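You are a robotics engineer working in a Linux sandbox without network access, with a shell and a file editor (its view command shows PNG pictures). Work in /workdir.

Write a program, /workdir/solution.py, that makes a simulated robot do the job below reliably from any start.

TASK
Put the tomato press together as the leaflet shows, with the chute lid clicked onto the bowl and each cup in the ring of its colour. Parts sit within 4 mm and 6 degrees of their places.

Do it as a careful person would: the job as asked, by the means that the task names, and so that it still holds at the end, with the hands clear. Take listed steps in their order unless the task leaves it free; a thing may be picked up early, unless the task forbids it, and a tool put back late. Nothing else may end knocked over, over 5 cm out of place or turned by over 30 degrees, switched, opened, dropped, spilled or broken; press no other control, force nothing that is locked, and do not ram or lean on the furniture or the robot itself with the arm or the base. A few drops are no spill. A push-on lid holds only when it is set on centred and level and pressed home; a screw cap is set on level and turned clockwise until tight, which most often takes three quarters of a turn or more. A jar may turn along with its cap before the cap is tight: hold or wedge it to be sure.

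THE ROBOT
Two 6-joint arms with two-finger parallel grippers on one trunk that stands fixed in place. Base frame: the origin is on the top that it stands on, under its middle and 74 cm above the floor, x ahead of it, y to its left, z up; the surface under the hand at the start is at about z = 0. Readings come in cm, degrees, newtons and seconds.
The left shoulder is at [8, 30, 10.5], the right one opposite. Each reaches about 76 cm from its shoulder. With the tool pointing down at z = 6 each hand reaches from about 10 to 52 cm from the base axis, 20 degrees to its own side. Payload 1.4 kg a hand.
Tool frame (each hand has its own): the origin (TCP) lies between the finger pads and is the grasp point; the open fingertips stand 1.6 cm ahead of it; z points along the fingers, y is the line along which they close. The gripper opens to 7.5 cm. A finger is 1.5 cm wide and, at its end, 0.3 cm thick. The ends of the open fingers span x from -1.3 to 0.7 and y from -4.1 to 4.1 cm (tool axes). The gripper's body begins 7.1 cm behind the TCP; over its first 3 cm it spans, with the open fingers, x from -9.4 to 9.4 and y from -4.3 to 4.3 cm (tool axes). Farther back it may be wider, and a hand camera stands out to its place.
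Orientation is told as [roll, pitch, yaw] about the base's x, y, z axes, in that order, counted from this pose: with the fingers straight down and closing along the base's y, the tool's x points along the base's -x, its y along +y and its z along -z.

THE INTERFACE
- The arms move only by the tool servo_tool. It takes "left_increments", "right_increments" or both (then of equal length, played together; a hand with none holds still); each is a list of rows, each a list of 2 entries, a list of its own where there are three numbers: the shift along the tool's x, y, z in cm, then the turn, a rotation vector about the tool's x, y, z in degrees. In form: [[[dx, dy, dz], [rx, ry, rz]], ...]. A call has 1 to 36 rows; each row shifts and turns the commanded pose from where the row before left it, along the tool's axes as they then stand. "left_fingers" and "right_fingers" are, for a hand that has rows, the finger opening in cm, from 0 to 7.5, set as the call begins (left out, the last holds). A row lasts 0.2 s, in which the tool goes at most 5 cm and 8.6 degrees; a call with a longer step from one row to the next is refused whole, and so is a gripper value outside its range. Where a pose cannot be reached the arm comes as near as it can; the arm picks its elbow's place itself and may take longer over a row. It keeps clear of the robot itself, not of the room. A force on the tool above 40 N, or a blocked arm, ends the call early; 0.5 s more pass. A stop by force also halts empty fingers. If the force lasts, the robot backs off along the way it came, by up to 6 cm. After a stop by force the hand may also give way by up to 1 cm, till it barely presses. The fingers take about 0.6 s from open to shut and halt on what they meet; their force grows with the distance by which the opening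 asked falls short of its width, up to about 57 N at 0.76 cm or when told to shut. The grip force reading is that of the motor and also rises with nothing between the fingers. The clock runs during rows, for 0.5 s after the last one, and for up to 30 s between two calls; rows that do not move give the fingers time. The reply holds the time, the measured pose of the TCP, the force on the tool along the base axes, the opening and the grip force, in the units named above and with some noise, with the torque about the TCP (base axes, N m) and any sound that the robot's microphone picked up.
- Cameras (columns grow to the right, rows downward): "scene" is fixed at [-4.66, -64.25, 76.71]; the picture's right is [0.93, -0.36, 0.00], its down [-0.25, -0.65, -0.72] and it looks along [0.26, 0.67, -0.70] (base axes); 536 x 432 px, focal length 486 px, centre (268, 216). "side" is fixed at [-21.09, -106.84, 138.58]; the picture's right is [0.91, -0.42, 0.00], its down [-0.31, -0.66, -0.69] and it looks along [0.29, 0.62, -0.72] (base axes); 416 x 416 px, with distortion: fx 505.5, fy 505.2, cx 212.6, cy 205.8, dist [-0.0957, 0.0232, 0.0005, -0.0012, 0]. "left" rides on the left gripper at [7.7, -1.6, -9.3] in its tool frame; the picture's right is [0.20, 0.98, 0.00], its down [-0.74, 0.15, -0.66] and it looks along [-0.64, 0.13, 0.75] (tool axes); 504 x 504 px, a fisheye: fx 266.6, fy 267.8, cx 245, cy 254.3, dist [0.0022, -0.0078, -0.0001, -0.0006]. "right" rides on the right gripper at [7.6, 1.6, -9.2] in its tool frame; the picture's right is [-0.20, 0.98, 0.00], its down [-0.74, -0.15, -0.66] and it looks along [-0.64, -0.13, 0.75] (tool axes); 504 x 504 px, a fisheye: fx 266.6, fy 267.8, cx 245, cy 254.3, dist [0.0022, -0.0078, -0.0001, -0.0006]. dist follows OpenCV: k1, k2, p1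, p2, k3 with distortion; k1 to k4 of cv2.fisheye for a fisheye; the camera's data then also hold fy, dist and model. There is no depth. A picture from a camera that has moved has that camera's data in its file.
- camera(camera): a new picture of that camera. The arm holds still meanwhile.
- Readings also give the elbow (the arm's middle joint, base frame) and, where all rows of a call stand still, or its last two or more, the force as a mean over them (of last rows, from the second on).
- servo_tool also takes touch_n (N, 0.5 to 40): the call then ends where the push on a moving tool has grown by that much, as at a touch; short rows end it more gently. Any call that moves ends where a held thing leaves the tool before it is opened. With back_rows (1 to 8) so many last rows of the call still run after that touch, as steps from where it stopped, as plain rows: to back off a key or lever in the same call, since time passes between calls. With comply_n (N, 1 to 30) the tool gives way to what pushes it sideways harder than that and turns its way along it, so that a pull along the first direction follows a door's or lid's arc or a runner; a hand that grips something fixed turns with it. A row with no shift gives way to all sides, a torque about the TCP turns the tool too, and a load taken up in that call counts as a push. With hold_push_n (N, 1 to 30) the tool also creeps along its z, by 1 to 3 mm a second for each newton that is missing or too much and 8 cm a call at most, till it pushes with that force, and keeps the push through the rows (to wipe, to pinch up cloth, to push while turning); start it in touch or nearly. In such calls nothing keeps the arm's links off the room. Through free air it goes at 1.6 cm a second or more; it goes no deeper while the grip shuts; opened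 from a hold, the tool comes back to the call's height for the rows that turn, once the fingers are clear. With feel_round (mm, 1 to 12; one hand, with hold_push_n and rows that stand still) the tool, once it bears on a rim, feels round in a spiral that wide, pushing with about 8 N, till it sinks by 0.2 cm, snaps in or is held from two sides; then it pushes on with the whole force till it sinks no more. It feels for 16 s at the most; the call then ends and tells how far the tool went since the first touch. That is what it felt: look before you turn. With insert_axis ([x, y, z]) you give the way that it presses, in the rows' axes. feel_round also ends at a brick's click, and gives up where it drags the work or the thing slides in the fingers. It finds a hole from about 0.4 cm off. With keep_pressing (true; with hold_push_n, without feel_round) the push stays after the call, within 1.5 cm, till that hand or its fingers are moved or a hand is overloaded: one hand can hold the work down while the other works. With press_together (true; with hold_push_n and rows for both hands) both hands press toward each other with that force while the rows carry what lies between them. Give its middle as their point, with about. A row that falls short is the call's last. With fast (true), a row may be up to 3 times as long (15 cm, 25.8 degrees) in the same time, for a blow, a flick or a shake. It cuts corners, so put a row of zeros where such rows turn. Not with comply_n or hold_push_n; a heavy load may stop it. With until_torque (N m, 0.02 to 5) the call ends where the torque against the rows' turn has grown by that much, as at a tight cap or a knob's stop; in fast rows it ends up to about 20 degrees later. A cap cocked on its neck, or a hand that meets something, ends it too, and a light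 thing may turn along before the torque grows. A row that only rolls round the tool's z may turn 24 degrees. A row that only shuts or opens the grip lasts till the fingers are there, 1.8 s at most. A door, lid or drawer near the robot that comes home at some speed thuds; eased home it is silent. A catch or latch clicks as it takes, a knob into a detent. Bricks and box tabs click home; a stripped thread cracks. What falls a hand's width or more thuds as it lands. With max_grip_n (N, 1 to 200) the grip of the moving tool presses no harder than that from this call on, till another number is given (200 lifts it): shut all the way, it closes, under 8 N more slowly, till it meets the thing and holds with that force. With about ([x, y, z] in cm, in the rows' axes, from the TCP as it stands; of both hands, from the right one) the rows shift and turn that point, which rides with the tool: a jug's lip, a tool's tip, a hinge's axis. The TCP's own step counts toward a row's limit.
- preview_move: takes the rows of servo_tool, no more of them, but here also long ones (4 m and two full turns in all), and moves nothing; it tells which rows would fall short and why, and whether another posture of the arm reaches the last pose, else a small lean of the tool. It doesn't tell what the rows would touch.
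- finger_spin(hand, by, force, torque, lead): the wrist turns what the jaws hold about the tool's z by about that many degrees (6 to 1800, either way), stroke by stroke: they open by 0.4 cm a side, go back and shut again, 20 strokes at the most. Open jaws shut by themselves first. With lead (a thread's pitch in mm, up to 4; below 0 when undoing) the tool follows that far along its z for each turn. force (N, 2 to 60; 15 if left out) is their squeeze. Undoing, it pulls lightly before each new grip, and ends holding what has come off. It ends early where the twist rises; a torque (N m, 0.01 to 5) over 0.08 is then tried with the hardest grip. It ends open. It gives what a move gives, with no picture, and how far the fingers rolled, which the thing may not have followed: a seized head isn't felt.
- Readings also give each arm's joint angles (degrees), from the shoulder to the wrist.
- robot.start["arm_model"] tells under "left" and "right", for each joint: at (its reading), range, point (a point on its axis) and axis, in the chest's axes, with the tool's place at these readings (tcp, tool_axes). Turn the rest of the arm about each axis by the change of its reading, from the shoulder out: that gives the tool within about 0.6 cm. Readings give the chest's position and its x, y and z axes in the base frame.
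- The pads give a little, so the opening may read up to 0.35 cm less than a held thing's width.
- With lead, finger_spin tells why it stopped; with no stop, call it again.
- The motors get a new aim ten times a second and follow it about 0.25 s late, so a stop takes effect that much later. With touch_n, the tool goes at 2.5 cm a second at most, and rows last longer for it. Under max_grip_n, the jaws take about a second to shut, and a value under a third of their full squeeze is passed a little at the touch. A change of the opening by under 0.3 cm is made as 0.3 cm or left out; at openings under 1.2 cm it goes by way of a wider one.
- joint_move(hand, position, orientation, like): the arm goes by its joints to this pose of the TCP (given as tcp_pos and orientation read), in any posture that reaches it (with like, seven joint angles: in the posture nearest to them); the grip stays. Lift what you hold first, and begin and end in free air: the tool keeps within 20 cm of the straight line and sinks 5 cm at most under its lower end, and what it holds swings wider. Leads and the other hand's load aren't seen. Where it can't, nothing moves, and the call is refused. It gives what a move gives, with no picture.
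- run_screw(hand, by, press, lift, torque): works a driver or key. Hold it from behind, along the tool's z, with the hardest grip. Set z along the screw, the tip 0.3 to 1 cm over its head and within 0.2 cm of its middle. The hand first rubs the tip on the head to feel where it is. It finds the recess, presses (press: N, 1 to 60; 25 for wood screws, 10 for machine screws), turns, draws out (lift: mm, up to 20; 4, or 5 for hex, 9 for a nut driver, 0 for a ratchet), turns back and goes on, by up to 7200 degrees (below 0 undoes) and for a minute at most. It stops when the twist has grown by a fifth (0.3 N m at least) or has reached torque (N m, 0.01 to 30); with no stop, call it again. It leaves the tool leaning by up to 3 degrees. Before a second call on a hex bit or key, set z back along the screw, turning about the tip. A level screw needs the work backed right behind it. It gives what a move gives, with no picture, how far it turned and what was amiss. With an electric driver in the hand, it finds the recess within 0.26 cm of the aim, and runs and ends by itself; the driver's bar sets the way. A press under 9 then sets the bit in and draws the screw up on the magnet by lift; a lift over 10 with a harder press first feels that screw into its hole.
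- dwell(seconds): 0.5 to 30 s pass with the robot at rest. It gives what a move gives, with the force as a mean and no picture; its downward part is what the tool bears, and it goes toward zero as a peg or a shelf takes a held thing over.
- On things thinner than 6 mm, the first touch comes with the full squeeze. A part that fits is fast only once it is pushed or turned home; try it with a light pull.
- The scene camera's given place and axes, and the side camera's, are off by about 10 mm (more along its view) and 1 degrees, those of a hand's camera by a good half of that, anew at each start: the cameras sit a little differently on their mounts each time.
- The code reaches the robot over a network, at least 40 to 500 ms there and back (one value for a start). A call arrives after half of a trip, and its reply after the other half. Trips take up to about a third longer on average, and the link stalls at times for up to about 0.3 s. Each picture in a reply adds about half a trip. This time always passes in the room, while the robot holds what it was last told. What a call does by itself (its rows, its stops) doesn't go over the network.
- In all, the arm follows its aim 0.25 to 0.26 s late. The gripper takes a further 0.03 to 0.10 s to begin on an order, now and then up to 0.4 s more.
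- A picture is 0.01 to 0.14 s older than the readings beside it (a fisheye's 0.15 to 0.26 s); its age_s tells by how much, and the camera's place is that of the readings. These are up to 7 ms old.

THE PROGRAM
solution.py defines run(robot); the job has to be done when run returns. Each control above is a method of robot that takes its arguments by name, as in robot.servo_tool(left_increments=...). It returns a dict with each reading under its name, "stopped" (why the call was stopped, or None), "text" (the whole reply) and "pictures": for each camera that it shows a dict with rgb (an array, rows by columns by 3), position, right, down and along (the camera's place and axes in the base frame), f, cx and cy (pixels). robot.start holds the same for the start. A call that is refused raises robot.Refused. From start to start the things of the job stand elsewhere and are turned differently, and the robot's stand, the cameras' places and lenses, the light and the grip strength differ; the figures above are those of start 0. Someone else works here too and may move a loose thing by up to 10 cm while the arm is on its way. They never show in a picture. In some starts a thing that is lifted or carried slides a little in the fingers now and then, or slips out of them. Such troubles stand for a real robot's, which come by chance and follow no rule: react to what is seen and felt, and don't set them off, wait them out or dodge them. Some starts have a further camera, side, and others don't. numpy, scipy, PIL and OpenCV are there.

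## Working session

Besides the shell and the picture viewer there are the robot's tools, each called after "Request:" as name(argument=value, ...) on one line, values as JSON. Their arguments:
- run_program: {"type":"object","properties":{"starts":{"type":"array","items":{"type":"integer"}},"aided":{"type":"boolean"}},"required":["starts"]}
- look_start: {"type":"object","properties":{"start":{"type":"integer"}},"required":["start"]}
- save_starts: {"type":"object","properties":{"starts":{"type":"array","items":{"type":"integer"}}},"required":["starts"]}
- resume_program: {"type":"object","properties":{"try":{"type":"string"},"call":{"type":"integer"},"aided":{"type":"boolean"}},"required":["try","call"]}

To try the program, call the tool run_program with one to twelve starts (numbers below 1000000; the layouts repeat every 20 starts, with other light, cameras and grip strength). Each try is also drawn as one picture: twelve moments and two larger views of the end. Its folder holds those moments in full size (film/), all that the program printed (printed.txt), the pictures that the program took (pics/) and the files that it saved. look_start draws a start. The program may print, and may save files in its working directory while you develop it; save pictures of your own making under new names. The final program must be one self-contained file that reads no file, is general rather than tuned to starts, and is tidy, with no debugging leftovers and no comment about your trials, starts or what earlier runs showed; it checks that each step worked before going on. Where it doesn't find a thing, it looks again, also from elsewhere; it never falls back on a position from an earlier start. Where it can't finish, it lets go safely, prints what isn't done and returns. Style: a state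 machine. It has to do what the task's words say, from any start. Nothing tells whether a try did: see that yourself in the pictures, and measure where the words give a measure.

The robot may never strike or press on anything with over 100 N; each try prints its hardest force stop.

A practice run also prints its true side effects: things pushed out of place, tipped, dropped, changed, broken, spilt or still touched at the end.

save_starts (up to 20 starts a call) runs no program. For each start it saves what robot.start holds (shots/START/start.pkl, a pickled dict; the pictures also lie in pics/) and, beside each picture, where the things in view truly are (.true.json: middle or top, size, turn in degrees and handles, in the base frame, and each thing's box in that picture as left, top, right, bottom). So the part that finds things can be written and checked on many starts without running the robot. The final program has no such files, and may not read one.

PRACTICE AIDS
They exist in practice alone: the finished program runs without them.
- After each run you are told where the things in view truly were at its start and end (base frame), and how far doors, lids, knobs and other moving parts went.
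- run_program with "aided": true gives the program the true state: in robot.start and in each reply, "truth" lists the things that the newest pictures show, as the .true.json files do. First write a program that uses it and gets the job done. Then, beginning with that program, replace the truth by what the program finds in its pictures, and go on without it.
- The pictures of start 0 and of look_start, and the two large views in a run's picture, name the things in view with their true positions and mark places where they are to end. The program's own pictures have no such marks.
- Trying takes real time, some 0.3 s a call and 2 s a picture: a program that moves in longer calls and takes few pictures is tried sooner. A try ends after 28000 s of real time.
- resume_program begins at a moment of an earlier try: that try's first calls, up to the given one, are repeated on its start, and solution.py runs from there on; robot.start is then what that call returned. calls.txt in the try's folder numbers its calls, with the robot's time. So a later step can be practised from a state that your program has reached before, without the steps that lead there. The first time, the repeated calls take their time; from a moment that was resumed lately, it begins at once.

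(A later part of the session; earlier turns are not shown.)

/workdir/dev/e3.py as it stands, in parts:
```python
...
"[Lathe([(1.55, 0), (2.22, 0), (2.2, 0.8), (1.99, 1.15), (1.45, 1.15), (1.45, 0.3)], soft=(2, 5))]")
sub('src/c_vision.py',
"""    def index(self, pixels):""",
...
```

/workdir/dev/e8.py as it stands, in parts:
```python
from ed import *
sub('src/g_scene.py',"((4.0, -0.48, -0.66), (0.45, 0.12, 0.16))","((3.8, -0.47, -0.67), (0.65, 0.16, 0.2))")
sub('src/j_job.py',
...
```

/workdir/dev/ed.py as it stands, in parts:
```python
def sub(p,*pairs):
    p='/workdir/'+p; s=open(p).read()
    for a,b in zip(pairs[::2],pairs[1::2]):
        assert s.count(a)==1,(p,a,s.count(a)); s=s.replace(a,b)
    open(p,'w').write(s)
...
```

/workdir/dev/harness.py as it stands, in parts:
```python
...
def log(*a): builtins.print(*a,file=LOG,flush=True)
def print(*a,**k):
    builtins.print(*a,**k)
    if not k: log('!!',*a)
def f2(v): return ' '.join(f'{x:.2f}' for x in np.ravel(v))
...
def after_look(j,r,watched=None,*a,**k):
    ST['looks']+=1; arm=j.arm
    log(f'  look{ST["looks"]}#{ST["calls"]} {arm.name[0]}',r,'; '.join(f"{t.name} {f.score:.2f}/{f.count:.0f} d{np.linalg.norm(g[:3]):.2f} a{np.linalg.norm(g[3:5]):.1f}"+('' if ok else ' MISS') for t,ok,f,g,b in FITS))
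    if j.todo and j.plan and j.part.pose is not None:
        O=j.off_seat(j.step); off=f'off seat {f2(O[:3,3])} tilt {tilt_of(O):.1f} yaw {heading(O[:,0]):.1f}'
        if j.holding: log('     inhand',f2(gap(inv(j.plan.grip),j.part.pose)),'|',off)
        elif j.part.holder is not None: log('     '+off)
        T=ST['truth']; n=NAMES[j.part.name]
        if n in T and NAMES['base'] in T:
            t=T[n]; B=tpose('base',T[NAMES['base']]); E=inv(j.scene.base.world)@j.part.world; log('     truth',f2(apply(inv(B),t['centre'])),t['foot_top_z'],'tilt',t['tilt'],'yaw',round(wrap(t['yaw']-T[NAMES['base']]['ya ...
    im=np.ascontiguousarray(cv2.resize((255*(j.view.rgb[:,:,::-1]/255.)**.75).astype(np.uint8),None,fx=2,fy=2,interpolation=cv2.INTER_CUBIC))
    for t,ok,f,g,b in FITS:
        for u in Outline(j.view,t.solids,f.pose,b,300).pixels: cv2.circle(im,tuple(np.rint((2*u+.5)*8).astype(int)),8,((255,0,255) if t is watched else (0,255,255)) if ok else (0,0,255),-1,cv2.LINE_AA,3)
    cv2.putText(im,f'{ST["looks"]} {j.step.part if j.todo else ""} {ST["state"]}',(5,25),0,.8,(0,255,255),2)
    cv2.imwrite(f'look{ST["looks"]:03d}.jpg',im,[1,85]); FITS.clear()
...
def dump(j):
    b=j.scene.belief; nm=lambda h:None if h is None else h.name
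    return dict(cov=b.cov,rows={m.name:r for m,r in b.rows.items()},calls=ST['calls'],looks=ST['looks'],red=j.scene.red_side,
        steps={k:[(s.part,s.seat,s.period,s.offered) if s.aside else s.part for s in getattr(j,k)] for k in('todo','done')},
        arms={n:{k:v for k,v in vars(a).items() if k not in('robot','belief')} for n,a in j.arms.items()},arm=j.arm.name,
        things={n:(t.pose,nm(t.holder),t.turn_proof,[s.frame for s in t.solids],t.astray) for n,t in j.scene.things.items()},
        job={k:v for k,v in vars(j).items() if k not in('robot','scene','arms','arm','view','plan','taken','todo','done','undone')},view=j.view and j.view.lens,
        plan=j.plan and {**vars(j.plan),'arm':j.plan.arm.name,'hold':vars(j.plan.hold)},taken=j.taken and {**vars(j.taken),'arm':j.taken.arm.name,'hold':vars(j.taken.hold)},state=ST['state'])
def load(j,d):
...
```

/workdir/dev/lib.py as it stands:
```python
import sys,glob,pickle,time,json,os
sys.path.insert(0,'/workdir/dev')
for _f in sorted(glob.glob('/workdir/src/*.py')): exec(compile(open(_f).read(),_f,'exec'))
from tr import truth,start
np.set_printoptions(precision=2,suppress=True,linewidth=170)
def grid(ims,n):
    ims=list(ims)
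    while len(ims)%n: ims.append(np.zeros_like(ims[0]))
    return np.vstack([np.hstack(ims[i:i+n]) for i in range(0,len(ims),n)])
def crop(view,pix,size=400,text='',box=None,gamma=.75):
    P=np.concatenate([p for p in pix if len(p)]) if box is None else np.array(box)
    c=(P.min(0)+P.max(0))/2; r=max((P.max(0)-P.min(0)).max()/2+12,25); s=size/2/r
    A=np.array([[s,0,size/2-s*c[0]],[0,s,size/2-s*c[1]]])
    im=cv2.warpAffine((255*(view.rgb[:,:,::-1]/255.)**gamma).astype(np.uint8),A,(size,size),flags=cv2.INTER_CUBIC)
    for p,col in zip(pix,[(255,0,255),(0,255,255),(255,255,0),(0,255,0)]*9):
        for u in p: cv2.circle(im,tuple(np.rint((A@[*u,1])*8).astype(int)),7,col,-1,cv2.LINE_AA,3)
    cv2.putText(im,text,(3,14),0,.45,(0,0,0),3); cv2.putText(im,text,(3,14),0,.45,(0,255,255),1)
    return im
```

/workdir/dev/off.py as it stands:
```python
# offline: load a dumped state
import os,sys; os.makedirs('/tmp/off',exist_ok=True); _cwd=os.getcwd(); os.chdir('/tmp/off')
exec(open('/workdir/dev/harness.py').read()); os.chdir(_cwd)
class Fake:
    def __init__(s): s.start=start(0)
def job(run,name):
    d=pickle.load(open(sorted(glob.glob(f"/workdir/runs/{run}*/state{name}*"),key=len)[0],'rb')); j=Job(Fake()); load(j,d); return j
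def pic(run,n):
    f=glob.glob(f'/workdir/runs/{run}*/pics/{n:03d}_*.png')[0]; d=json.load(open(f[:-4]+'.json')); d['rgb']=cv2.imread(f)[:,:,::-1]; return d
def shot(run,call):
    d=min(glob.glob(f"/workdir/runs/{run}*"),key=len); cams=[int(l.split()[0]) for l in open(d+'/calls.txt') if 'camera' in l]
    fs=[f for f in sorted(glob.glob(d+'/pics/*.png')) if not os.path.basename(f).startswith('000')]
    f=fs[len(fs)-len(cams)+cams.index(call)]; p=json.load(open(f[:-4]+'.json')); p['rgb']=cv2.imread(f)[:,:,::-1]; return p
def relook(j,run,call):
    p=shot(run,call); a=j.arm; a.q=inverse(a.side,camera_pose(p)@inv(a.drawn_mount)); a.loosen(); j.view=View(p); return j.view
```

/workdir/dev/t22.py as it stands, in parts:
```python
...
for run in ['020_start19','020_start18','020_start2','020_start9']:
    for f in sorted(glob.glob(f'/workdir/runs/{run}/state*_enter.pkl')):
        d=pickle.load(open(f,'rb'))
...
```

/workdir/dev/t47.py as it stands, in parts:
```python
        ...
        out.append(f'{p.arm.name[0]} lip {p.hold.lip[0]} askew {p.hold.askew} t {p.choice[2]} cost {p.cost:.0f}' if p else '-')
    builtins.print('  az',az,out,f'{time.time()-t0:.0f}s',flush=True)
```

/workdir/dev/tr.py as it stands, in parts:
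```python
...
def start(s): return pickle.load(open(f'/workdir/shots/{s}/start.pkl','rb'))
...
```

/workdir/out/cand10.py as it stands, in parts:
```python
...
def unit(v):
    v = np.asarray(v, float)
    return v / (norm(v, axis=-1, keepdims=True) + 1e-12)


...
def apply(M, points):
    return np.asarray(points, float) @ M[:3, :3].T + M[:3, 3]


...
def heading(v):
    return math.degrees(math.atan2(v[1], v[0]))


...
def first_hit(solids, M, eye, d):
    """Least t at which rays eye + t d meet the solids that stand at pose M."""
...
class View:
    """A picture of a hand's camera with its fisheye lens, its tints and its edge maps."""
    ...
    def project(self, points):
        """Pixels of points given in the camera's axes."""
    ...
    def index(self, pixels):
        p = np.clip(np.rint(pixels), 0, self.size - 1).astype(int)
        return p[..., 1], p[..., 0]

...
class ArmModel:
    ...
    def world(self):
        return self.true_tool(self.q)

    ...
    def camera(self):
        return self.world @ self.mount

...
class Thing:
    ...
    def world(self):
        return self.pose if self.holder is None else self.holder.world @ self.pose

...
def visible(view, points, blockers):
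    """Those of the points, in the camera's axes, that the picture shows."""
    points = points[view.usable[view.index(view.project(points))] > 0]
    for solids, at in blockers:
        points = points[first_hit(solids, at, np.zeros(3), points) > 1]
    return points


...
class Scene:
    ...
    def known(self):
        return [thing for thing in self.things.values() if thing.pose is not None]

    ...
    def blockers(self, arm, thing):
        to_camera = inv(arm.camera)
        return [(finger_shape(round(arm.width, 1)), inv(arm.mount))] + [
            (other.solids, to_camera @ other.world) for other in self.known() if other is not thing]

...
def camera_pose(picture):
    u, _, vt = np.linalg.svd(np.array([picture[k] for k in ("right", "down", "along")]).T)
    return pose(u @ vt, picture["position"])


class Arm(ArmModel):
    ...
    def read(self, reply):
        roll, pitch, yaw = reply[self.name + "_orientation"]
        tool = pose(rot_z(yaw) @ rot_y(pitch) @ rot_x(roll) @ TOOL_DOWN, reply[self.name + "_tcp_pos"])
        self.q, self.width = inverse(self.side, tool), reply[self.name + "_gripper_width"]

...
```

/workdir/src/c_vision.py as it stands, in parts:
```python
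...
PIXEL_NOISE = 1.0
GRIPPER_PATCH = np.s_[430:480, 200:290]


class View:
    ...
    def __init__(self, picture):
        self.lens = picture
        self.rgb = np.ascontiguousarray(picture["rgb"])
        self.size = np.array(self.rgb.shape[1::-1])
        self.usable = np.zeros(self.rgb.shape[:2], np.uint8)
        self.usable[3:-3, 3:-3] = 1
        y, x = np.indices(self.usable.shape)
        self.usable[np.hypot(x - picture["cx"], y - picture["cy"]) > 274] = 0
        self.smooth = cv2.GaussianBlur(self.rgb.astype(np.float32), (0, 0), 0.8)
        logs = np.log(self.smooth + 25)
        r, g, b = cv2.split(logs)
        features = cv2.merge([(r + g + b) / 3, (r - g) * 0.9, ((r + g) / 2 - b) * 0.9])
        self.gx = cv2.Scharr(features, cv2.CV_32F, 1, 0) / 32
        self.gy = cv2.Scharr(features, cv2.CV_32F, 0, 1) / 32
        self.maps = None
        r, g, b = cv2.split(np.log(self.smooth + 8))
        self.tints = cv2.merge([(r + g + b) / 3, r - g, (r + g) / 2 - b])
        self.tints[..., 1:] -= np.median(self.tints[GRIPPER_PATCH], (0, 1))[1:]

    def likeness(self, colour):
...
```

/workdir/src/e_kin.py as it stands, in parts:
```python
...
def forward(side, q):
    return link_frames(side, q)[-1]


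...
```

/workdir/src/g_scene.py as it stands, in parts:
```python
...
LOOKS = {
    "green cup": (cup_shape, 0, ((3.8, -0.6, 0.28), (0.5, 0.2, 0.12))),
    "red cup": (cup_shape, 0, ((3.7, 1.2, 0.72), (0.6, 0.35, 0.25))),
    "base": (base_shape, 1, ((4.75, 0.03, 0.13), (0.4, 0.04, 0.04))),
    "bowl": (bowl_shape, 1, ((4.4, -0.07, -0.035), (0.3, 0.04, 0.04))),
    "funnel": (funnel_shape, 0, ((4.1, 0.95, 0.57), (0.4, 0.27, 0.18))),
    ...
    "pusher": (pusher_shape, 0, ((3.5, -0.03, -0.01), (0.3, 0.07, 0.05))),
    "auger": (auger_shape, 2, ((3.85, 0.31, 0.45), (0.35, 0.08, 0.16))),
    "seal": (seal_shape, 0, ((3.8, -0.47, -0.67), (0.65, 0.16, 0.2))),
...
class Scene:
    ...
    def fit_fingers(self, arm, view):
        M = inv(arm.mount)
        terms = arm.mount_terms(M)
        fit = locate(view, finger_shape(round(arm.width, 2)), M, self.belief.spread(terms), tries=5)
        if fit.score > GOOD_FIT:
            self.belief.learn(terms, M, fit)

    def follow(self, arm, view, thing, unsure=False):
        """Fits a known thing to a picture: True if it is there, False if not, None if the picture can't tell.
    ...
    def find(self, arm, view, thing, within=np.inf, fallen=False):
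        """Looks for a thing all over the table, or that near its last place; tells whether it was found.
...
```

```bash
cd /workdir && ls shots | wc -l && ls runs | wc -l && ls runs | tr '\n' ' ' | cut -c1-1800; du -sh runs; cat > dev/t49.py <<'E'
from off import *
import builtins
rows=[]
for d in sorted(glob.glob('/workdir/shots/*'),key=lambda s:int(s.split('/')[-1])):
    S=pickle.load(open(d+'/start.pkl','rb')); o=[]
    for n in ('left','right'):
        v=View(S['pictures'][n]); L=v.tints[...,0][v.usable>0]
        o+=[np.median(v.tints[GRIPPER_PATCH][...,0]),*np.percentile(L,[50,90])]
    rows.append([int(d.split('/')[-1])]+o)
R=np.array(rows); builtins.print(len(R)); builtins.print(np.percentile(R[:,1:],[0,5,25,50,75,95,100],axis=0).round(2)); builtins.print(np.corrcoef(R[:,1:].T).round(2))
E
cd dev && OMP_NUM_THREADS=1 python t49.py
```

```text
20
153
002_start12 003_start12 004_start3 005_start3 006_start0 006_start10 006_start12 006_start13 006_start14 006_start16 006_start17 006_start18 006_start19 006_start2 006_start6 006_start8 007_start0 007_start4 008_start0 009_start2 010_start2 011_start2 012_start2 013_start10 013_start16 013_start2 013_start3 014_start0 014_start1 014_start10 014_start16 014_start3 014_start4 014_start5 014_start7 015_start11 015_start12 015_start13 015_start14 015_start15 015_start17 015_start18 015_start19 015_start25 015_start6 015_start8 015_start9 016_start20 016_start21 016_start22 017_start0 017_start11 017_start12 017_start13 017_start2 017_start7 018_start1 019_start18 019_start19 019_start21 019_start25 019_start7 019_start9 020_start18 020_start19 020_start2 020_start9 021_start0 021_start12 021_start16 021_start3 021_start6 021_start9 022_start26 022_start27 022_start28 022_start29 022_start30 022_start31 022_start32 022_start33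 022_start34 022_start35 022_start36 022_start37 023_start0 023_start10 023_start12 023_start14 023_start5 023_start8 024_start38 024_start39 024_start40 024_start41 024_start42 024_start43 024_start44 024_start45 024_start48 024_start52 024_start53 024_start56 025_start0 025_start1 025_start10 025_start11 025_start2 025_start3 025_start4 025_start5 025_start6 025_start7 025_start8 025_start9 026_start3 027_start10 027_start11 027_start12 027_start13 027_start14 027_start15 027_start16 027_start17 027_start18 027_start19 027_start8 027_start9 028_start14 029_start9 030_start100 030_start101 030_start102 030_start103 030_start104 030_start105 030_start106 030_start107 030_start108 030_start109 031_start104 031_start61 031_start62 031_start63 031_start65 031_start66 031_start67 031_start68 032_start104 033_start61 033_start62 033_start63 033_start65 
6.2G	runs
20
[[3.57 4.14 4.66 3.63 4.31 4.98]
 [3.65 4.17 4.74 3.79 4.33 4.99]
 [3.83 4.28 4.89 3.91 4.44 5.04]
 [3.85 4.34 4.95 3.98 4.5  5.1 ]
 [3.94 4.42 5.05 4.03 4.6  5.17]
 [3.99 4.56 5.13 4.08 4.69 5.22]
 [4.06 4.57 5.21 4.17 4.69 5.23]]
[[1.   0.78 0.75 0.56 0.59 0.72]
 [0.78 1.   0.9  0.36 0.68 0.75]
 [0.75 0.9  1.   0.28 0.51 0.66]
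 [0.56 0.36 0.28 1.   0.53 0.66]
 [0.59 0.68 0.51 0.53 1.   0.83]
 [0.72 0.75 0.66 0.66 0.83 1.  ]]
```

```bash
cd /workdir && cat > dev/t50.py <<'E'
from off import *
import builtins,sys
print=lambda *a,**k:None
def tint(v,t,M,b):
    step = len(t.points) // 200 + 1
    P, N = apply(M, t.points[::step]), t.normals[::step] @ M[:3, :3].T
    P = (P + 0.05 * N)[(unit(-P) * N).sum(1) > 0.2]; P = P[first_hit(t.shape, M, np.zeros(3), P) > 1]; n=len(P); P=visible(v,P,b)
    return (v.tints[v.index(v.project(P))] if len(P)>15 and len(P)>.4*n else None)
runs=[r for r in sorted(glob.glob('/workdir/runs/0[23]*')) if r.split('/')[-1][:3] in ('022','024','025','027','033')][int(sys.argv[1])::2]
rows=[]; j=Job(Fake())
for r in runs:
    for f in sorted(glob.glob(r+'/state*_choose.pkl')+glob.glob(r+'/state*_survey.pkl')+glob.glob(r+'/state*_enter.pkl')):
        try: d=pickle.load(open(f,'rb')); load(j,d)
        except Exception as e: continue
        if d['view'] is None: continue
        v,a=j.view,j.arm
        if norm(camera_pose(v.lens)[:3,3]-(forward(a.side,a.q)@a.drawn_mount)[:3,3])>.3: continue
        L=v.tints[...,0][v.usable>0]; g=[np.median(v.tints[GRIPPER_PATCH][...,0]),*np.percentile(L,[50,90])]
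        for t in j.scene.known():
            if t.astray: continue
            T=tint(v,t,inv(a.camera)@t.world,j.scene.blockers(a,t))
            if T is not None: rows.append((r.split('/')[-1],a.name,f.split('/')[-1],t.name,g,T[::len(T)//40+1].astype(np.float16)))
pickle.dump(rows,open(f'/tmp/tints{sys.argv[1]}.pkl','wb')); builtins.print(len(rows))
E
cd dev && export OMP_NUM_THREADS=1 OPENBLAS_NUM_THREADS=1; (timeout 550 python t50.py 0 & timeout 550 python t50.py 1; wait)
```

```text
3335
3475
```

```bash
cd /workdir && cat > dev/t51.py <<'E'
from off import *
import builtins,collections
P=builtins.print
rows=pickle.load(open('/tmp/tints0.pkl','rb'))+pickle.load(open('/tmp/tints1.pkl','rb'))
names=list(LOOKS); 
def like(T,n,dL=0):
    m,s=LOOKS[n][2]; off=(((T.astype(float)-[dL,0,0]-m)/s)**2).sum(1); return (1/(1+(off/5)**2)).mean()
res=np.array([np.median(r[5][:,0])-LOOKS[r[3]][2][0][0] for r in rows]); G=np.array([r[4] for r in rows]); N=np.array([r[3] for r in rows])
key=np.array([r[0].split('_')[1]+r[1] for r in rows])
mean={n:res[N==n].mean() for n in names}; r0=res-np.array([mean[n] for n in N])
cam={k:r0[key==k].mean() for k in set(key)}; r1=r0-np.array([cam[k] for k in key])
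P('sd',r0.std(),'after per camera',r1.std(),len(cam)); P('cam offsets',np.percentile(list(cam.values()),[0,5,25,50,75,95,100]).round(2),sorted((round(v,2),str(k)) for k,v in cam.items())[:6])
for cols in ([0],[1],[2],[0,1],[0,2],[0,1,2]):
    A=np.c_[G[:,cols]-G[:,cols].mean(0)]; w=np.linalg.lstsq(A,r0,rcond=None)[0]; e=r0-A@w
    P(cols,w.round(2),e.std().round(3),'per cam',np.percentile([e[key==k].mean() for k in cam],[0,5,95,100]).round(2))
P(G.mean(0),G.std(0))
for n in names:
    l=np.array([like(r[5],n) for r in rows if r[3]==n]); l2=np.array([like(r[5],n,cam[k]) for r,k in zip(rows,key) if r[3]==n])
    P(f'{n:11s}',len(l),f'off {mean[n]:.2f} sd {r0[N==n].std():.2f} {r1[N==n].std():.2f}','like',np.percentile(l,[1,5,25,50]).round(2),(l<.55).mean().round(2),'| norm',np.percentile(l2,[1,5,25,50]).round(2),(l2<.55).mean().round(2))
E
cd dev && python t51.py
```

```text
sd 0.1921 after per camera 0.1515 96
cam offsets [-0.47 -0.14 -0.05 -0.01  0.06  0.15  0.27] [(np.float16(-0.47), 'start53left'), (np.float16(-0.45), 'start65left'), (np.float16(-0.22), 'start12left'), (np.float16(-0.18), 'start16left'), (np.float16(-0.17), 'start56left'), (np.float16(-0.13), 'start28left')]Traceback (most recent call last):
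  File "/workdir/dev/t51.py", line 14, in <module>
    A=np.c_[G[:,cols]-G[:,cols].mean(0)]; w=np.linalg.lstsq(A,r0,rcond=None)[0]; e=r0-A@w
                                            ~~~~~~~~~~~~~~~^^^^^^^^^^^^^^^^^
    t, result_t = _commonType(a, b)
                  ~~~~~~~~~~~^^^^^^
    raise TypeError(f"array type {a.dtype.name} is unsupported in linalg")
TypeError: array type float16 is unsupported in linalg
```

```bash
cd /workdir/dev && sed -i 's/^res=np.array(\[np.median(r\[5\]\[:,0\])/res=np.array([np.median(r[5][:,0].astype(float))/' t51.py && python t51.py
```

```text
sd 0.1921831509507538 after per camera 0.15144256252293645 96
cam offsets [-0.47 -0.14 -0.05 -0.01  0.06  0.15  0.27] [(np.float64(-0.47), 'start53left'), (np.float64(-0.45), 'start65left'), (np.float64(-0.22), 'start12left'), (np.float64(-0.18), 'start16left'), (np.float64(-0.17), 'start56left'), (np.float64(-0.13), 'start28left')]
[0] [0.54] 0.17 per cam [-0.25 -0.13  0.1   0.2 ]
[1] [0.29] 0.184 per cam [-0.38 -0.11  0.13  0.22]
[2] [0.77] 0.163 per cam [-0.16 -0.07  0.09  0.12]
[0, 1] [0.5  0.22] 0.165 per cam [-0.17 -0.11  0.1   0.17]
[0, 2] [0.29 0.57] 0.158 per cam [-0.14 -0.08  0.09  0.12]
[0, 1, 2] [ 0.22 -0.16  0.8 ] 0.157 per cam [-0.13 -0.09  0.08  0.11]
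[3.69 4.51 5.09] [0.17 0.2  0.13]
green cup   514 off -0.01 sd 0.21 0.17 like [0.45 0.5  0.6  0.66] 0.12 | norm [0.46 0.51 0.61 0.66] 0.1
red cup     571 off -0.05 sd 0.30 0.27 like [0.49 0.56 0.65 0.73] 0.04 | norm [0.51 0.57 0.65 0.73] 0.04
base        473 off -0.11 sd 0.20 0.16 like [0.14 0.19 0.33 0.45] 0.85 | norm [0.15 0.2  0.33 0.45] 0.85
bowl        635 off 0.05 sd 0.17 0.12 like [0.15 0.21 0.36 0.49] 0.62 | norm [0.15 0.22 0.37 0.5 ] 0.61
funnel      715 off 0.06 sd 0.17 0.12 like [0.45 0.57 0.68 0.76] 0.04 | norm [0.48 0.57 0.69 0.76] 0.03
lid         880 off -0.02 sd 0.15 0.10 like [0.16 0.31 0.49 0.6 ] 0.4 | norm [0.17 0.33 0.5  0.62] 0.38
sieve       249 off 0.08 sd 0.20 0.17 like [0.17 0.27 0.51 0.64] 0.33 | norm [0.17 0.26 0.51 0.65] 0.31
cage        728 off -0.04 sd 0.17 0.12 like [0.13 0.34 0.52 0.62] 0.31 | norm [0.15 0.35 0.53 0.62] 0.3
pusher      363 off 0.08 sd 0.17 0.12 like [0.18 0.28 0.5  0.6 ] 0.37 | norm [0.18 0.29 0.5  0.61] 0.35
auger       287 off 0.02 sd 0.18 0.14 like [0.31 0.41 0.58 0.65] 0.2 | norm [0.32 0.43 0.59 0.66] 0.18
seal        578 off 0.19 sd 0.23 0.19 like [0.41 0.52 0.64 0.7 ] 0.07 | norm [0.41 0.53 0.65 0.71] 0.07
green tray  382 off 0.04 sd 0.16 0.10 like [0.1  0.23 0.37 0.5 ] 0.59 | norm [0.14 0.23 0.37 0.5 ] 0.58
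white tray  435 off 0.21 sd 0.17 0.13 like [0.1  0.22 0.53 0.69] 0.27 | norm [0.1  0.22 0.56 0.71] 0.25
```

```bash
cd /workdir/dev && python - <<'E'
s=open('t50.py').read()
s=s.replace("        v,a=j.view,j.arm\n","        a=j.arm\n        try: v=View(shot(r.split('/')[-1],d['calls']))\n        except Exception: continue\n")
open('t50.py','w').write(s)
s=open('t51.py').read()
s=s.replace("like(r[5],n,cam[k]) for r,k","like(r[5],n,.8*(r[4][2]-5.09)) for r,k")
open('t51.py','w').write(s)
E
export OMP_NUM_THREADS=1 OPENBLAS_NUM_THREADS=1; (timeout 550 python t50.py 0 & timeout 550 python t50.py 1; wait); python t51.py | tail -14
```

```text
3319
3453
[3.69 4.51 5.09] [0.17 0.2  0.13]
green cup   512 off -0.03 sd 0.21 0.18 like [0.55 0.63 0.72 0.78] 0.01 | norm [0.58 0.64 0.73 0.78] 0.01
red cup     567 off -0.04 sd 0.30 0.27 like [0.56 0.61 0.7  0.77] 0.01 | norm [0.55 0.61 0.7  0.77] 0.01
base        470 off -0.11 sd 0.19 0.16 like [0.29 0.38 0.56 0.59] 0.22 | norm [0.29 0.38 0.56 0.6 ] 0.21
bowl        630 off 0.05 sd 0.17 0.12 like [0.52 0.59 0.7  0.75] 0.02 | norm [0.56 0.62 0.71 0.76] 0.01
funnel      712 off 0.06 sd 0.17 0.12 like [0.52 0.61 0.72 0.79] 0.02 | norm [0.52 0.63 0.74 0.79] 0.01
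lid         876 off -0.03 sd 0.15 0.10 like [0.56 0.67 0.81 0.85] 0.01 | norm [0.6  0.72 0.81 0.85] 0.0
sieve       248 off 0.08 sd 0.20 0.17 like [0.51 0.58 0.75 0.81] 0.03 | norm [0.52 0.59 0.75 0.81] 0.02
cage        724 off -0.03 sd 0.16 0.11 like [0.57 0.65 0.75 0.79] 0.01 | norm [0.59 0.67 0.76 0.8 ] 0.01
pusher      362 off 0.08 sd 0.17 0.11 like [0.45 0.56 0.71 0.79] 0.04 | norm [0.51 0.57 0.71 0.79] 0.03
auger       286 off 0.02 sd 0.18 0.14 like [0.43 0.51 0.61 0.71] 0.11 | norm [0.46 0.51 0.63 0.71] 0.09
seal        573 off 0.18 sd 0.23 0.20 like [0.67 0.73 0.83 0.89] 0.0 | norm [0.67 0.74 0.84 0.89] 0.0
green tray  380 off 0.04 sd 0.16 0.10 like [0.52 0.66 0.76 0.81] 0.02 | norm [0.54 0.69 0.78 0.82] 0.01
white tray  432 off 0.21 sd 0.17 0.13 like [0.47 0.62 0.77 0.83] 0.03 | norm [0.53 0.67 0.79 0.85] 0.02
```

```bash
cd /workdir/dev && cat > t52.py <<'E'
from off import *
import builtins,collections
P=builtins.print
rows=pickle.load(open('/tmp/tints0.pkl','rb'))+pickle.load(open('/tmp/tints1.pkl','rb'))
def like(r,m,s):
    off=(((r[5].astype(float)-[.8*(r[4][2]-5.09),0,0]-m)/s)**2).sum(1); return (1/(1+(off/5)**2)).mean()
for n,opts in (('base',[((4.75,.03,.13),(.4,.04,.04)),((4.65,.03,.14),(.4,.04,.04)),((4.6,.03,.14),(.5,.05,.05)),((4.6,.035,.14),(.45,.05,.055))]),('auger',[LOOKS['auger'][2],((3.85,.3,.43),(.35,.1,.16)),((3.85,.29,.42),(.35,.11,.17))])):
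  R=[r for r in rows if r[3]==n]; T=np.concatenate([r[5].astype(float)-[.8*(r[4][2]-5.09),0,0] for r in R]); P(n,np.percentile(T,[5,15,25,50,75,85,95],axis=0).round(2).T)
  for m,s in opts:
    l=np.array([like(r,m,s) for r in R]); sv=np.array(['survey' in r[2] for r in R])
    P(m,s,np.percentile(l,[1,5,25,50]).round(2),(l<.55).mean().round(2),'survey',np.percentile(l[sv],[1,5,25,50]).round(2),(l[sv]<.55).mean().round(2))
  l=np.array([like(r,*opts[0]) for r in R]); P([(R[k][0],R[k][2],round(l[k],2)) for k in np.argsort(l)[:40:4]])
E
python t52.py
```

```text
base [[ 3.53  3.8   3.98  4.65  4.93  5.04  5.13]
 [-0.12  0.    0.02  0.04  0.06  0.08  0.31]
 [ 0.    0.04  0.11  0.15  0.17  0.19  0.27]]
(4.75, 0.03, 0.13) (0.4, 0.04, 0.04) [0.29 0.38 0.56 0.6 ] 0.21 survey [0.52 0.54 0.58 0.6 ] 0.07
(4.65, 0.03, 0.14) (0.4, 0.04, 0.04) [0.3  0.39 0.56 0.6 ] 0.18 survey [0.52 0.55 0.58 0.6 ] 0.06
(4.6, 0.03, 0.14) (0.5, 0.05, 0.05) [0.33 0.42 0.64 0.67] 0.09 survey [0.59 0.62 0.65 0.68] 0.0
(4.6, 0.035, 0.14) (0.45, 0.05, 0.055) [0.34 0.43 0.64 0.67] 0.09 survey [0.6  0.63 0.66 0.68] 0.0
[('027_start18', 'state240_choose.pkl', np.float64(0.25)), ('027_start16', 'state265_choose.pkl', np.float64(0.29)), ('025_start7', 'state175_choose.pkl', np.float64(0.3)), ('025_start8', 'state160_enter.pkl', np.float64(0.32)), ('022_start37', 'state099_enter.pkl', np.float64(0.35)), ('024_start52', 'state108_choose.pkl', np.float64(0.36)), ('024_start38', 'state104_choose.pkl', np.float64(0.39)), ('024_start45', 'state109_enter.pkl', np.float64(0.39)), ('024_start45', 'state118_choose.pkl', np.float64(0.42)), ('024_start53', 'state222_enter.pkl', np.float64(0.45))]
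auger [[3.32 3.53 3.64 3.85 4.09 4.22 4.43]
 [0.09 0.16 0.19 0.25 0.3  0.33 0.38]
 [0.12 0.2  0.25 0.34 0.44 0.49 0.62]]
(3.85, 0.31, 0.45) (0.35, 0.08, 0.16) [0.46 0.51 0.63 0.71] 0.09 survey [0.64 0.67 0.74 0.79] 0.0
(3.85, 0.3, 0.43) (0.35, 0.1, 0.16) [0.56 0.61 0.7  0.77] 0.01 survey [0.71 0.72 0.79 0.82] 0.0
(3.85, 0.29, 0.42) (0.35, 0.11, 0.17) [0.63 0.67 0.74 0.8 ] 0.0 survey [0.72 0.75 0.81 0.84] 0.0
[('022_start31', 'state167_choose.pkl', np.float64(0.42)), ('024_start52', 'state160_enter.pkl', np.float64(0.48)), ('022_start33', 'state164_choose.pkl', np.float64(0.5)), ('024_start48', 'state160_choose.pkl', np.float64(0.51)), ('025_start11', 'state039_enter.pkl', np.float64(0.53)), ('024_start38', 'state166_choose.pkl', np.float64(0.54)), ('027_start12', 'state054_enter.pkl', np.float64(0.55)), ('022_start28', 'state171_choose.pkl', np.float64(0.56)), ('022_start33', 'state056_choose.pkl', np.float64(0.57)), ('024_start44', 'state063_choose.pkl', np.float64(0.57))]
```

```bash
cd /workdir/dev && ls -t | head -70 | tr '\n' ' '; echo; cat sv.py | head -30; grep -l "survey" t*.py | tr '\n' ' '; ls ../runs/030_start100 | head -20; ls ../runs/030_start100/pics | head -8
```

```text
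t52.py t51.py t50.py t49.py t48.py cfg.json drop3.py harness.py t47.py ed1.py t46.py t45.py state177_turn_over.pkl state177_choose.pkl state101_turn_over.pkl state101_choose.pkl state214_turn_over.pkl state214_choose.pkl state130_relay.pkl state130_choose.pkl state103_choose.pkl state156_relay.pkl state156_choose.pkl state134_choose.pkl state123_turn_over.pkl state123_choose.pkl state100_choose.pkl t43.py t44.py state208_choose.pkl state140_turn_over.pkl state140_choose.pkl state138_turn_over.pkl state138_choose.pkl state127_choose.pkl state104_choose.pkl state163_choose.pkl state116_choose.pkl state187_choose.pkl state094_choose.pkl state165_choose.pkl state119_choose.pkl state082_choose.pkl state097_choose.pkl state217_choose.pkl state204_choose.pkl state170_choose.pkl state126_choose.pkl state164_turn_over.pkl state164_choose.pkl state081_choose.pkl state142_choose.pkl state243_choose.pkl state118_choose.pkl state216_choose.pkl state105_choose.pkl state149_turn_over.pkl state149_choose.pkl state122_choose.pkl state099_relay.pkl state099_choose.pkl t42.py t41.py t40.py state157_choose.pkl state079_relay.pkl state079_choose.pkl state118_relay.pkl state127_turn_over.pkl state098_choose.pkl 
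# truth-initialised tracking on the survey snaps: colour statistics, scores
from lib import *
NAMES={'base':'tomato press base','green cup':'green skin cup','red cup':'red sauce cup','bowl':'press bowl','seal':'shaft seal','cage':'wiper cage','sieve':'sieve basket','auger':'press auger','lid':'chute lid','funnel':'feed funnel','pusher':'tomato pusher','white tray':'white drying tray','green tray':'green drying tray','leaflet':'press leaflet'}
def tpose(n,t):
    M=pose(rot_z(t['yaw']),[*t['centre'][:2],t['foot_top_z'][0]])
    return M@shift(0,{'base':3.0,'bowl':.45}.get(n,0),0)
SV=(0,2,6,8,10,12,13,14,16,17,18,19)
def snaps(s): return [pickle.load(open(f'/workdir/runs/006_start{s}/snap00{i}_sur.pkl','rb')) for i in (3,4,5,2,1,6)]
t50.py t52.py calls.txt
film
film.png
pics
printed.txt
solution.py
000_left.json
000_left.png
000_right.json
000_right.png
000_scene.json
000_scene.png
000_side.json
000_side.png
```

```bash
cd /workdir/dev && rm -f state*.pkl && cat ed.py && cat > ed1.py <<'E'
from ed import *
sub('src/c_vision.py',"""        self.tints[..., 1:] -= np.median(self.tints[GRIPPER_PATCH], (0, 1))[1:]
""","""        self.tints[..., 0] -= 0.8 * (np.percentile(self.tints[self.usable > 0, 0], 90) - USUAL_HIGHLIGHTS)
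        self.tints[..., 1:] -= np.median(self.tints[GRIPPER_PATCH], (0, 1))[1:]
""","GRIPPER_PATCH = np.s_[430:480, 200:290]\n","GRIPPER_PATCH = np.s_[430:480, 200:290]  # grey, and so a measure of the colour cast\nUSUAL_HIGHLIGHTS = 5.09\n")
sub('src/g_scene.py',"((4.75, 0.03, 0.13), (0.4, 0.04, 0.04))","((4.6, 0.03, 0.14), (0.5, 0.05, 0.05))","((3.85, 0.31, 0.45), (0.35, 0.08, 0.16))","((3.85, 0.3, 0.43), (0.35, 0.09, 0.16))")
E
cp -r ../src ../out/src_ctx10 && python ed1.py && cat > t53.py <<'E'
# replay of the logged survey pictures, old against new colours
from off import *
import builtins,sys
print=lambda *a,**k:None
old=sys.argv[1]=='old'
if old:
    LOOKS['base']=(base_shape,1,((4.75,.03,.13),(.4,.04,.04))); LOOKS['auger']=(auger_shape,2,((3.85,.31,.45),(.35,.08,.16)))
    _i=View.__init__
    def init(s,p):
        _i(s,p); r,g,b=cv2.split(np.log(s.smooth+8)); s.tints[...,0]=(r+g+b)/3
    View.__init__=init
runs=[r.split('/')[-1] for r in sorted(glob.glob('/workdir/runs/0[23]*')) if r.split('/')[-1][:3] in ('022','024','033')]
for run in runs[::-1]:
    d='/workdir/runs/'+run; ref=job(run,'*_begin'); end=ST['calls']; j=job(run,sorted(glob.glob(d+'/state*_survey.pkl'))[0].split('/state')[-1]); when={}; t0=time.time()
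    cams=[(int(l.split()[0]),'left' if 'left' in l else 'right') for l in open(d+'/calls.txt') if 'camera' in l and int(l.split()[0])<=end]
    for k,(c,side) in enumerate(cams):
        j.arm=a=j.arms[side]; v=relook(j,run,c); S=j.scene; miss=[t for t in S.things.values() if t.pose is None]
        S.fit_fingers(a,v)
        for t in S.known(): S.follow(a,v,t)
        for t in miss:
            if S.find(a,v,t): when[t.name]=k
    bad=[(t.name,round(norm((t.world-ref.scene.things[t.name].world)[:3,3]),1)) for t in j.scene.known() if ref.scene.things[t.name].pose is not None and norm((t.world-ref.scene.things[t.name].world)[:3,3])>1]
    builtins.print(run,len(cams),''.join(str(when.get(n,'-')) for n in LOOKS),bad or '',f'{time.time()-t0:.0f}s',flush=True)
E
export OMP_NUM_THREADS=1 OPENBLAS_NUM_THREADS=1; (timeout 570 python t53.py old > /tmp/o.txt 2>&1 & timeout 570 python t53.py new > /tmp/n.txt 2>&1; wait); paste /tmp/o.txt /tmp/n.txt
```

```text
def sub(p,*pairs):
    p='/workdir/'+p; s=open(p).read()
    for a,b in zip(pairs[::2],pairs[1::2]):
        assert s.count(a)==1,(p,a,s.count(a)); s=s.replace(a,b)
    open(p,'w').write(s)
def cut(p,a,b,new):
    p='/workdir/'+p; s=open(p).read(); assert s.count(a)==1,(a,s.count(a)); i=s.index(a); k=s.index(b,i) if b else len(s); open(p,'w').write(s[:i]+new+s[k:])
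033_start65 12 111-11-311---1 [('base', np.float64(1.0)), ('cage', np.float64(1.8)), ('pusher', np.float64(1.8))] 105s	033_start65 12 111-11-311---1 [('red cup', np.float64(1.5)), ('funnel', np.float64(1.8)), ('lid', np.float64(1.2)), ('cage', np.float64(1.5)), ('pusher', np.float64(1.5)), ('white tray', np.float64(1.1))] 111s
033_start63 6 111-11-3-33-1 [('green cup', np.float64(1.1)), ('base', np.float64(2.3)), ('funnel', np.float64(1.7)), ('lid', np.float64(1.7)), ('cage', np.float64(3.2)), ('seal', np.float64(3.2)), ('white tray', np.float64(1.2))] 59s	033_start63 6 111-11-3-33-1 [('green cup', np.float64(1.2)), ('base', np.float64(2.3)), ('funnel', np.float64(1.1)), ('lid', np.float64(1.6)), ('cage', np.float64(3.1)), ('seal', np.float64(3.3)), ('white tray', np.float64(1.1))] 55s
033_start62 2 111111-1-11-1 [('green cup', np.float64(1.3)), ('red cup', np.float64(1.4)), ('base', np.float64(1.4)), ('bowl', np.float64(3.2)), ('funnel', np.float64(1.1)), ('cage', np.float64(2.6)), ('auger', np.float64(1.5)), ('seal', np.float64(2.5))] 29s	033_start62 2 111111-1-11-1 [('green cup', np.float64(1.5)), ('red cup', np.float64(1.9)), ('base', np.float64(1.0)), ('bowl', np.float64(3.1)), ('funnel', np.float64(2.0)), ('lid', np.float64(1.0)), ('cage', np.float64(2.2)), ('auger', np.float64(2.3)), ('seal', np.float64(2.1)), ('white tray', np.float64(1.6))] 28s
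033_start61 9 111-11-1812-1 [('green cup', np.float64(2.1)), ('red cup', np.float64(2.4)), ('base', np.float64(1.5)), ('funnel', np.float64(2.1)), ('lid', np.float64(1.7)), ('cage', np.float64(1.4)), ('pusher', np.float64(26.3)), ('auger', np.float64(3.3)), ('seal', np.float64(8.9)), ('white tray', np.float64(2.2))] 65s	033_start61 9 111-11-18-2-3 [('green cup', np.float64(1.8)), ('red cup', np.float64(2.3)), ('funnel', np.float64(2.2)), ('lid', np.float64(1.4)), ('cage', np.float64(1.1)), ('pusher', np.float64(26.0)), ('seal', np.float64(8.6)), ('white tray', np.float64(2.0))] 67s
024_start56 5 14114111141-- [('green cup', np.float64(4.7)), ('red cup', np.float64(5.5)), ('base', np.float64(3.2)), ('bowl', np.float64(1.4)), ('funnel', np.float64(6.3)), ('lid', np.float64(5.0)), ('cage', np.float64(1.7)), ('pusher', np.float64(1.4)), ('auger', np.float64(6.5)), ('seal', np.float64(1.5))] 37s	024_start56 5 14311111141-- [('green cup', np.float64(4.2)), ('red cup', np.float64(4.9)), ('base', np.float64(2.8)), ('funnel', np.float64(5.4)), ('lid', np.float64(4.3)), ('cage', np.float64(1.3)), ('pusher', np.float64(1.4)), ('auger', np.float64(5.7)), ('seal', np.float64(1.3))] 40s
024_start53 6 111-11-3-1--1 [('green cup', np.float64(1.2)), ('red cup', np.float64(1.2)), ('base', np.float64(1.1)), ('funnel', np.float64(1.3)), ('lid', np.float64(1.2)), ('cage', np.float64(1.4)), ('auger', np.float64(1.2)), ('white tray', np.float64(1.3))] 45s	024_start53 6 111-11-3-1--1 [('green cup', np.float64(1.0)), ('funnel', np.float64(1.0)), ('cage', np.float64(1.0)), ('white tray', np.float64(1.1))] 41s
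024_start52 6 113-11---1--1 [('green cup', np.float64(2.5)), ('red cup', np.float64(2.3)), ('base', np.float64(2.2)), ('funnel', np.float64(2.0)), ('lid', np.float64(2.2)), ('auger', np.float64(2.2)), ('white tray', np.float64(2.2))] 52s	024_start52 6 113-11---1--1 [('green cup', np.float64(2.1)), ('red cup', np.float64(1.9)), ('base', np.float64(1.7)), ('funnel', np.float64(1.7)), ('lid', np.float64(1.7)), ('auger', np.float64(1.9)), ('white tray', np.float64(1.9))] 51s
024_start48 6 111-11---3--1 [('green cup', np.float64(1.8)), ('red cup', np.float64(1.8)), ('base', np.float64(2.1)), ('funnel', np.float64(2.0)), ('lid', np.float64(2.0)), ('auger', np.float64(2.2)), ('white tray', np.float64(1.9))] 44s	024_start48 6 111-11---3--1 [('green cup', np.float64(1.7)), ('red cup', np.float64(1.7)), ('base', np.float64(2.1)), ('funnel', np.float64(1.9)), ('lid', np.float64(1.9)), ('auger', np.float64(2.2)), ('white tray', np.float64(1.8))] 44s
024_start45 2 -11-11-1-10-- [('red cup', np.float64(2.1)), ('base', np.float64(6.4)), ('funnel', np.float64(4.0)), ('lid', np.float64(4.3)), ('cage', np.float64(9.1)), ('seal', np.float64(16.1))] 21s	024_start45 2 111-11-1-10-1 [('green cup', np.float64(3.1)), ('red cup', np.float64(2.5)), ('base', np.float64(5.9)), ('funnel', np.float64(4.1)), ('lid', np.float64(4.3)), ('cage', np.float64(8.3)), ('auger', np.float64(1.5)), ('seal', np.float64(15.8)), ('white tray', np.float64(3.3))] 21s
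024_start44 6 111-11-1-1--1 [('green cup', np.float64(1.1)), ('red cup', np.float64(1.6)), ('funnel', np.float64(2.0)), ('lid', np.float64(1.3)), ('cage', np.float64(1.1)), ('auger', np.float64(1.9)), ('white tray', np.float64(1.4))] 41s	024_start44 6 111-11-1-1--1 [('red cup', np.float64(1.3)), ('funnel', np.float64(1.7)), ('cage', np.float64(2.1)), ('auger', np.float64(1.8)), ('white tray', np.float64(1.0))] 41s
024_start43 6 111-11-3-33-1 [('green cup', np.float64(1.5)), ('red cup', np.float64(1.4)), ('base', np.float64(2.0)), ('funnel', np.float64(1.8)), ('lid', np.float64(1.8)), ('cage', np.float64(2.4)), ('seal', np.float64(2.2)), ('white tray', np.float64(1.6))] 36s	024_start43 6 111-11-3-33-1 [('green cup', np.float64(2.0)), ('red cup', np.float64(1.8)), ('base', np.float64(2.7)), ('funnel', np.float64(2.4)), ('lid', np.float64(2.4)), ('cage', np.float64(3.3)), ('auger', np.float64(1.2)), ('seal', np.float64(2.9)), ('white tray', np.float64(2.1))] 40s
024_start42 2 111-11-1-1--1 [('green cup', np.float64(2.0)), ('red cup', np.float64(1.9)), ('base', np.float64(2.4)), ('funnel', np.float64(1.1)), ('lid', np.float64(1.1)), ('cage', np.float64(3.7)), ('auger', np.float64(2.1)), ('white tray', np.float64(1.4))] 28s	
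```

```bash
cd /workdir/dev && grep camera ../runs/033_start62/calls.txt | head -2 | cut -c1-150; python - <<'E'
s=open('t53.py').read()
s=s.replace("        j.arm=a=j.arms[side];","        side='left' if shot(run,c)['position'][1]>0 else 'right'; j.arm=a=j.arms[side];")
s=s.replace("round(norm((t.world-ref.scene.things[t.name].world)[:3,3]),1)","round(float(norm((t.world-ref.scene.things[t.name].world)[:3,3])),1)").replace(">1]",">1.5]")
open('t53.py','w').write(s)
E
export OMP_NUM_THREADS=1 OPENBLAS_NUM_THREADS=1; (timeout 570 python t53.py old > /tmp/o.txt 2>&1 & timeout 570 python t53.py new > /tmp/n.txt 2>&1; wait); paste /tmp/o.txt /tmp/n.txt | cut -c1-200
```

```text
6 12.9 s camera
8 23.5 s camera
033_start65 12 111000000-001  58s	033_start65 12 1100000001001  48s
033_start63 6 0100005003001  31s	033_start63 6 0100005002001  33s
033_start62 2 1100100001001  18s	033_start62 2 1100100001001  18s
033_start61 9 0100005008051  51s	033_start61 9 0100005008051  46s
024_start56 5 141011000400-  45s	024_start56 5 142011000400- [('base', 3.7)] 46s
024_start53 6 0110005001001  39s	024_start53 6 0100005001001  40s
024_start52 6 0000015001001  36s	024_start52 6 0000015001001  38s
024_start48 6 0100005052051  46s	024_start48 6 0100005053051  45s
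024_start45 2 1100000001001  22s	024_start45 2 1100000001001  22s
024_start44 6 1100005001001  40s	024_start44 6 1100005001001  38s
024_start43 6 0000005003001  35s	024_start43 6 0000005003001  35s
024_start42 2 1100100001001  23s	024_start42 2 1100100001001  25s
024_start41 9 0100005008004  51s	024_start41 9 01000050080-1  49s
024_start40 6 1110105001001  31s	024_start40 6 1100105001001  29s
	024_start39 6 1100005001003  38s
```

```bash
cd /workdir/dev && cat > t54.py <<'E'
from off import *
import builtins,sys
print=lambda *a,**k:None
P=builtins.print
run,name=sys.argv[1:3]
d='/workdir/runs/'+run; ref=job(run,'*_begin'); end=ST['calls']; j=job(run,sorted(glob.glob(d+'/state*_survey.pkl'))[0].split('/state')[-1])
last=job(run,sorted(glob.glob(d+'/state*_choose.pkl'))[3].split('/state')[-1]); P('ref',f2(ref.scene.things[name].world[:3,3]),'later',f2(last.scene.things[name].world[:3,3]),round(heading(last.scene.things[name].world[:,0])))
cams=[int(l.split()[0]) for l in open(d+'/calls.txt') if 'camera' in l and int(l.split()[0])<=end]
_loc=locate; _cs=colour_share; on=[0]
def locate(*a,**k):
    f=_loc(*a,**k)
    if on[0]: P('   fit',f'{f.score:.2f}/{f.count:.0f}',f2((j.arm.camera@f.pose)[:3,3]),round(heading((j.arm.camera@f.pose)[:,0])))
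    return f
def colour_share(*a):
    r=_cs(*a)
    if on[0]: P('      colour',f2(r))
    return r
for k,c in enumerate(cams[:6]):
    side='left' if shot(run,c)['position'][1]>0 else 'right'; j.arm=a=j.arms[side]; v=relook(j,run,c); S=j.scene; miss=[t for t in S.things.values() if t.pose is None]
    P(k,side); S.fit_fingers(a,v)
    for t in S.known(): on[0]=t.name==name; S.follow(a,v,t); on[0]=0
    for t in miss: on[0]=t.name==name; S.find(a,v,t); on[0]=0
    t=S.things[name]
    if t.pose is not None: P('  ->',f2(t.world[:3,3]),round(heading(t.world[:,0])))
E
export OMP_NUM_THREADS=1 OPENBLAS_NUM_THREADS=1; (python t54.py 024_start56 base > /tmp/o.txt 2>&1 & python t54.py 024_start41 "green tray" > /tmp/n.txt 2>&1; wait); cat /tmp/o.txt /tmp/n.txt
```

```text
ref 44.42 -26.81 0.00 later 44.38 -26.87 0.01 -86
0 left
1 right
2 left
  -> 43.98 -30.23 0.00 -84
3 right
  -> 43.84 -30.42 0.00 -84
4 right
  -> 43.85 -30.42 0.00 -84
ref 29.40 40.81 -0.00 later 29.34 40.76 -0.00 95
0 left
1 right
2 left
3 right
4 right
5 left
```

```bash
cd /workdir/dev && sed -i 's/^for k,c in enumerate(cams\[:6\]):/import off; off.locate=locate; off.colour_share=colour_share\nfor k,c in enumerate(cams[:6]):/' t54.py; export OMP_NUM_THREADS=1 OPENBLAS_NUM_THREADS=1; (python t54.py 024_start56 base > /tmp/o.txt 2>&1 & python t54.py 024_start41 "green tray" > /tmp/n.txt 2>&1; wait); cat /tmp/o.txt /tmp/n.txt | tr -s ' ' | paste -sd' ' | sed 's/ \([0-9] [lr]\)/\n\1/g; s/ref/\nref/g'; python - <<'E'
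import cv2,glob,numpy as np
fs=[f for f in sorted(glob.glob('/workdir/runs/024_start56/pics/*.png')) if '/000_' not in f][:4]
cv2.imwrite('/workdir/out/a.png',np.hstack([cv2.imread(f)[::-1,::-1] for f in fs]))
E
```

```text
ref 44.42 -26.81 0.00 later 44.38 -26.87 0.01 -86
0 left  fit 0.44/94 42.72 -26.27 0.20 62  colour 0.57 0.71  fit 0.43/103 44.56 -26.98 -0.01 59  colour 0.63 0.86  fit 0.44/95 42.82 -26.45 0.11 64  colour 0.56 0.71
1 right  fit 0.45/230 41.60 -24.03 -0.03 3  colour 0.67 1.00  fit 0.44/231 41.60 -24.04 -0.04 3  colour 0.67 1.00  fit 0.35/209 47.42 -33.96 0.01 -123  colour 0.64 0.97
2 left  fit 0.60/114 44.06 -30.22 1.11 -87  colour 0.60 1.00  fit 0.60/114 44.03 -30.16 1.14 -87  colour 0.59 1.00  fit 0.58/113 44.20 -30.44 1.06 -88  colour 0.58 1.00  -> 43.98 -30.23 0.00 -84
3 right  fit 0.25/167 44.39 -30.34 0.14 -83  -> 43.84 -30.42 0.00 -84
4 right  fit 0.23/240 43.91 -30.88 0.18 -87  -> 43.85 -30.42 0.00 -84 
ref 29.40 40.81 -0.00 later 29.34 40.76 -0.00 95
0 left  fit 0.60/235 29.38 40.90 -0.01 95  colour 0.83 0.45  fit 0.59/234 29.37 40.93 -0.02 95  colour 0.83 0.46  fit 0.54/194 29.17 40.51 -0.08 -175  colour 0.80 0.59
1 right  fit 0.33/64 44.01 32.52 -0.05 132  colour 0.16 0.25  fit 0.32/53 42.66 30.98 0.00 134  colour 0.27 0.27  fit 0.55/33 28.00 40.71 0.03 148  colour 0.27 0.14
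2 left  fit 0.69/127 30.05 39.88 0.09 -174  colour 0.83 0.20  fit 0.65/132 29.17 40.28 -0.01 95  colour 0.73 0.18  fit 0.52/118 32.86 40.65 -0.00 95  colour 0.56 0.16
3 right  fit 0.38/109 23.33 38.48 -0.01 89  colour 0.43 0.65  fit 0.43/104 28.81 39.53 0.00 -175  colour 0.53 0.46  fit 0.34/112 22.87 38.70 0.02 -174  colour 0.40 0.56
4 right
5 left  fit 0.58/204 29.39 40.56 0.02 96  colour 0.81 0.50  fit 0.58/205 29.40 40.56 0.03 96  colour 0.80 0.50  fit 0.31/172 31.08 35.36 -0.08 104  colour 0.77 0.60
```

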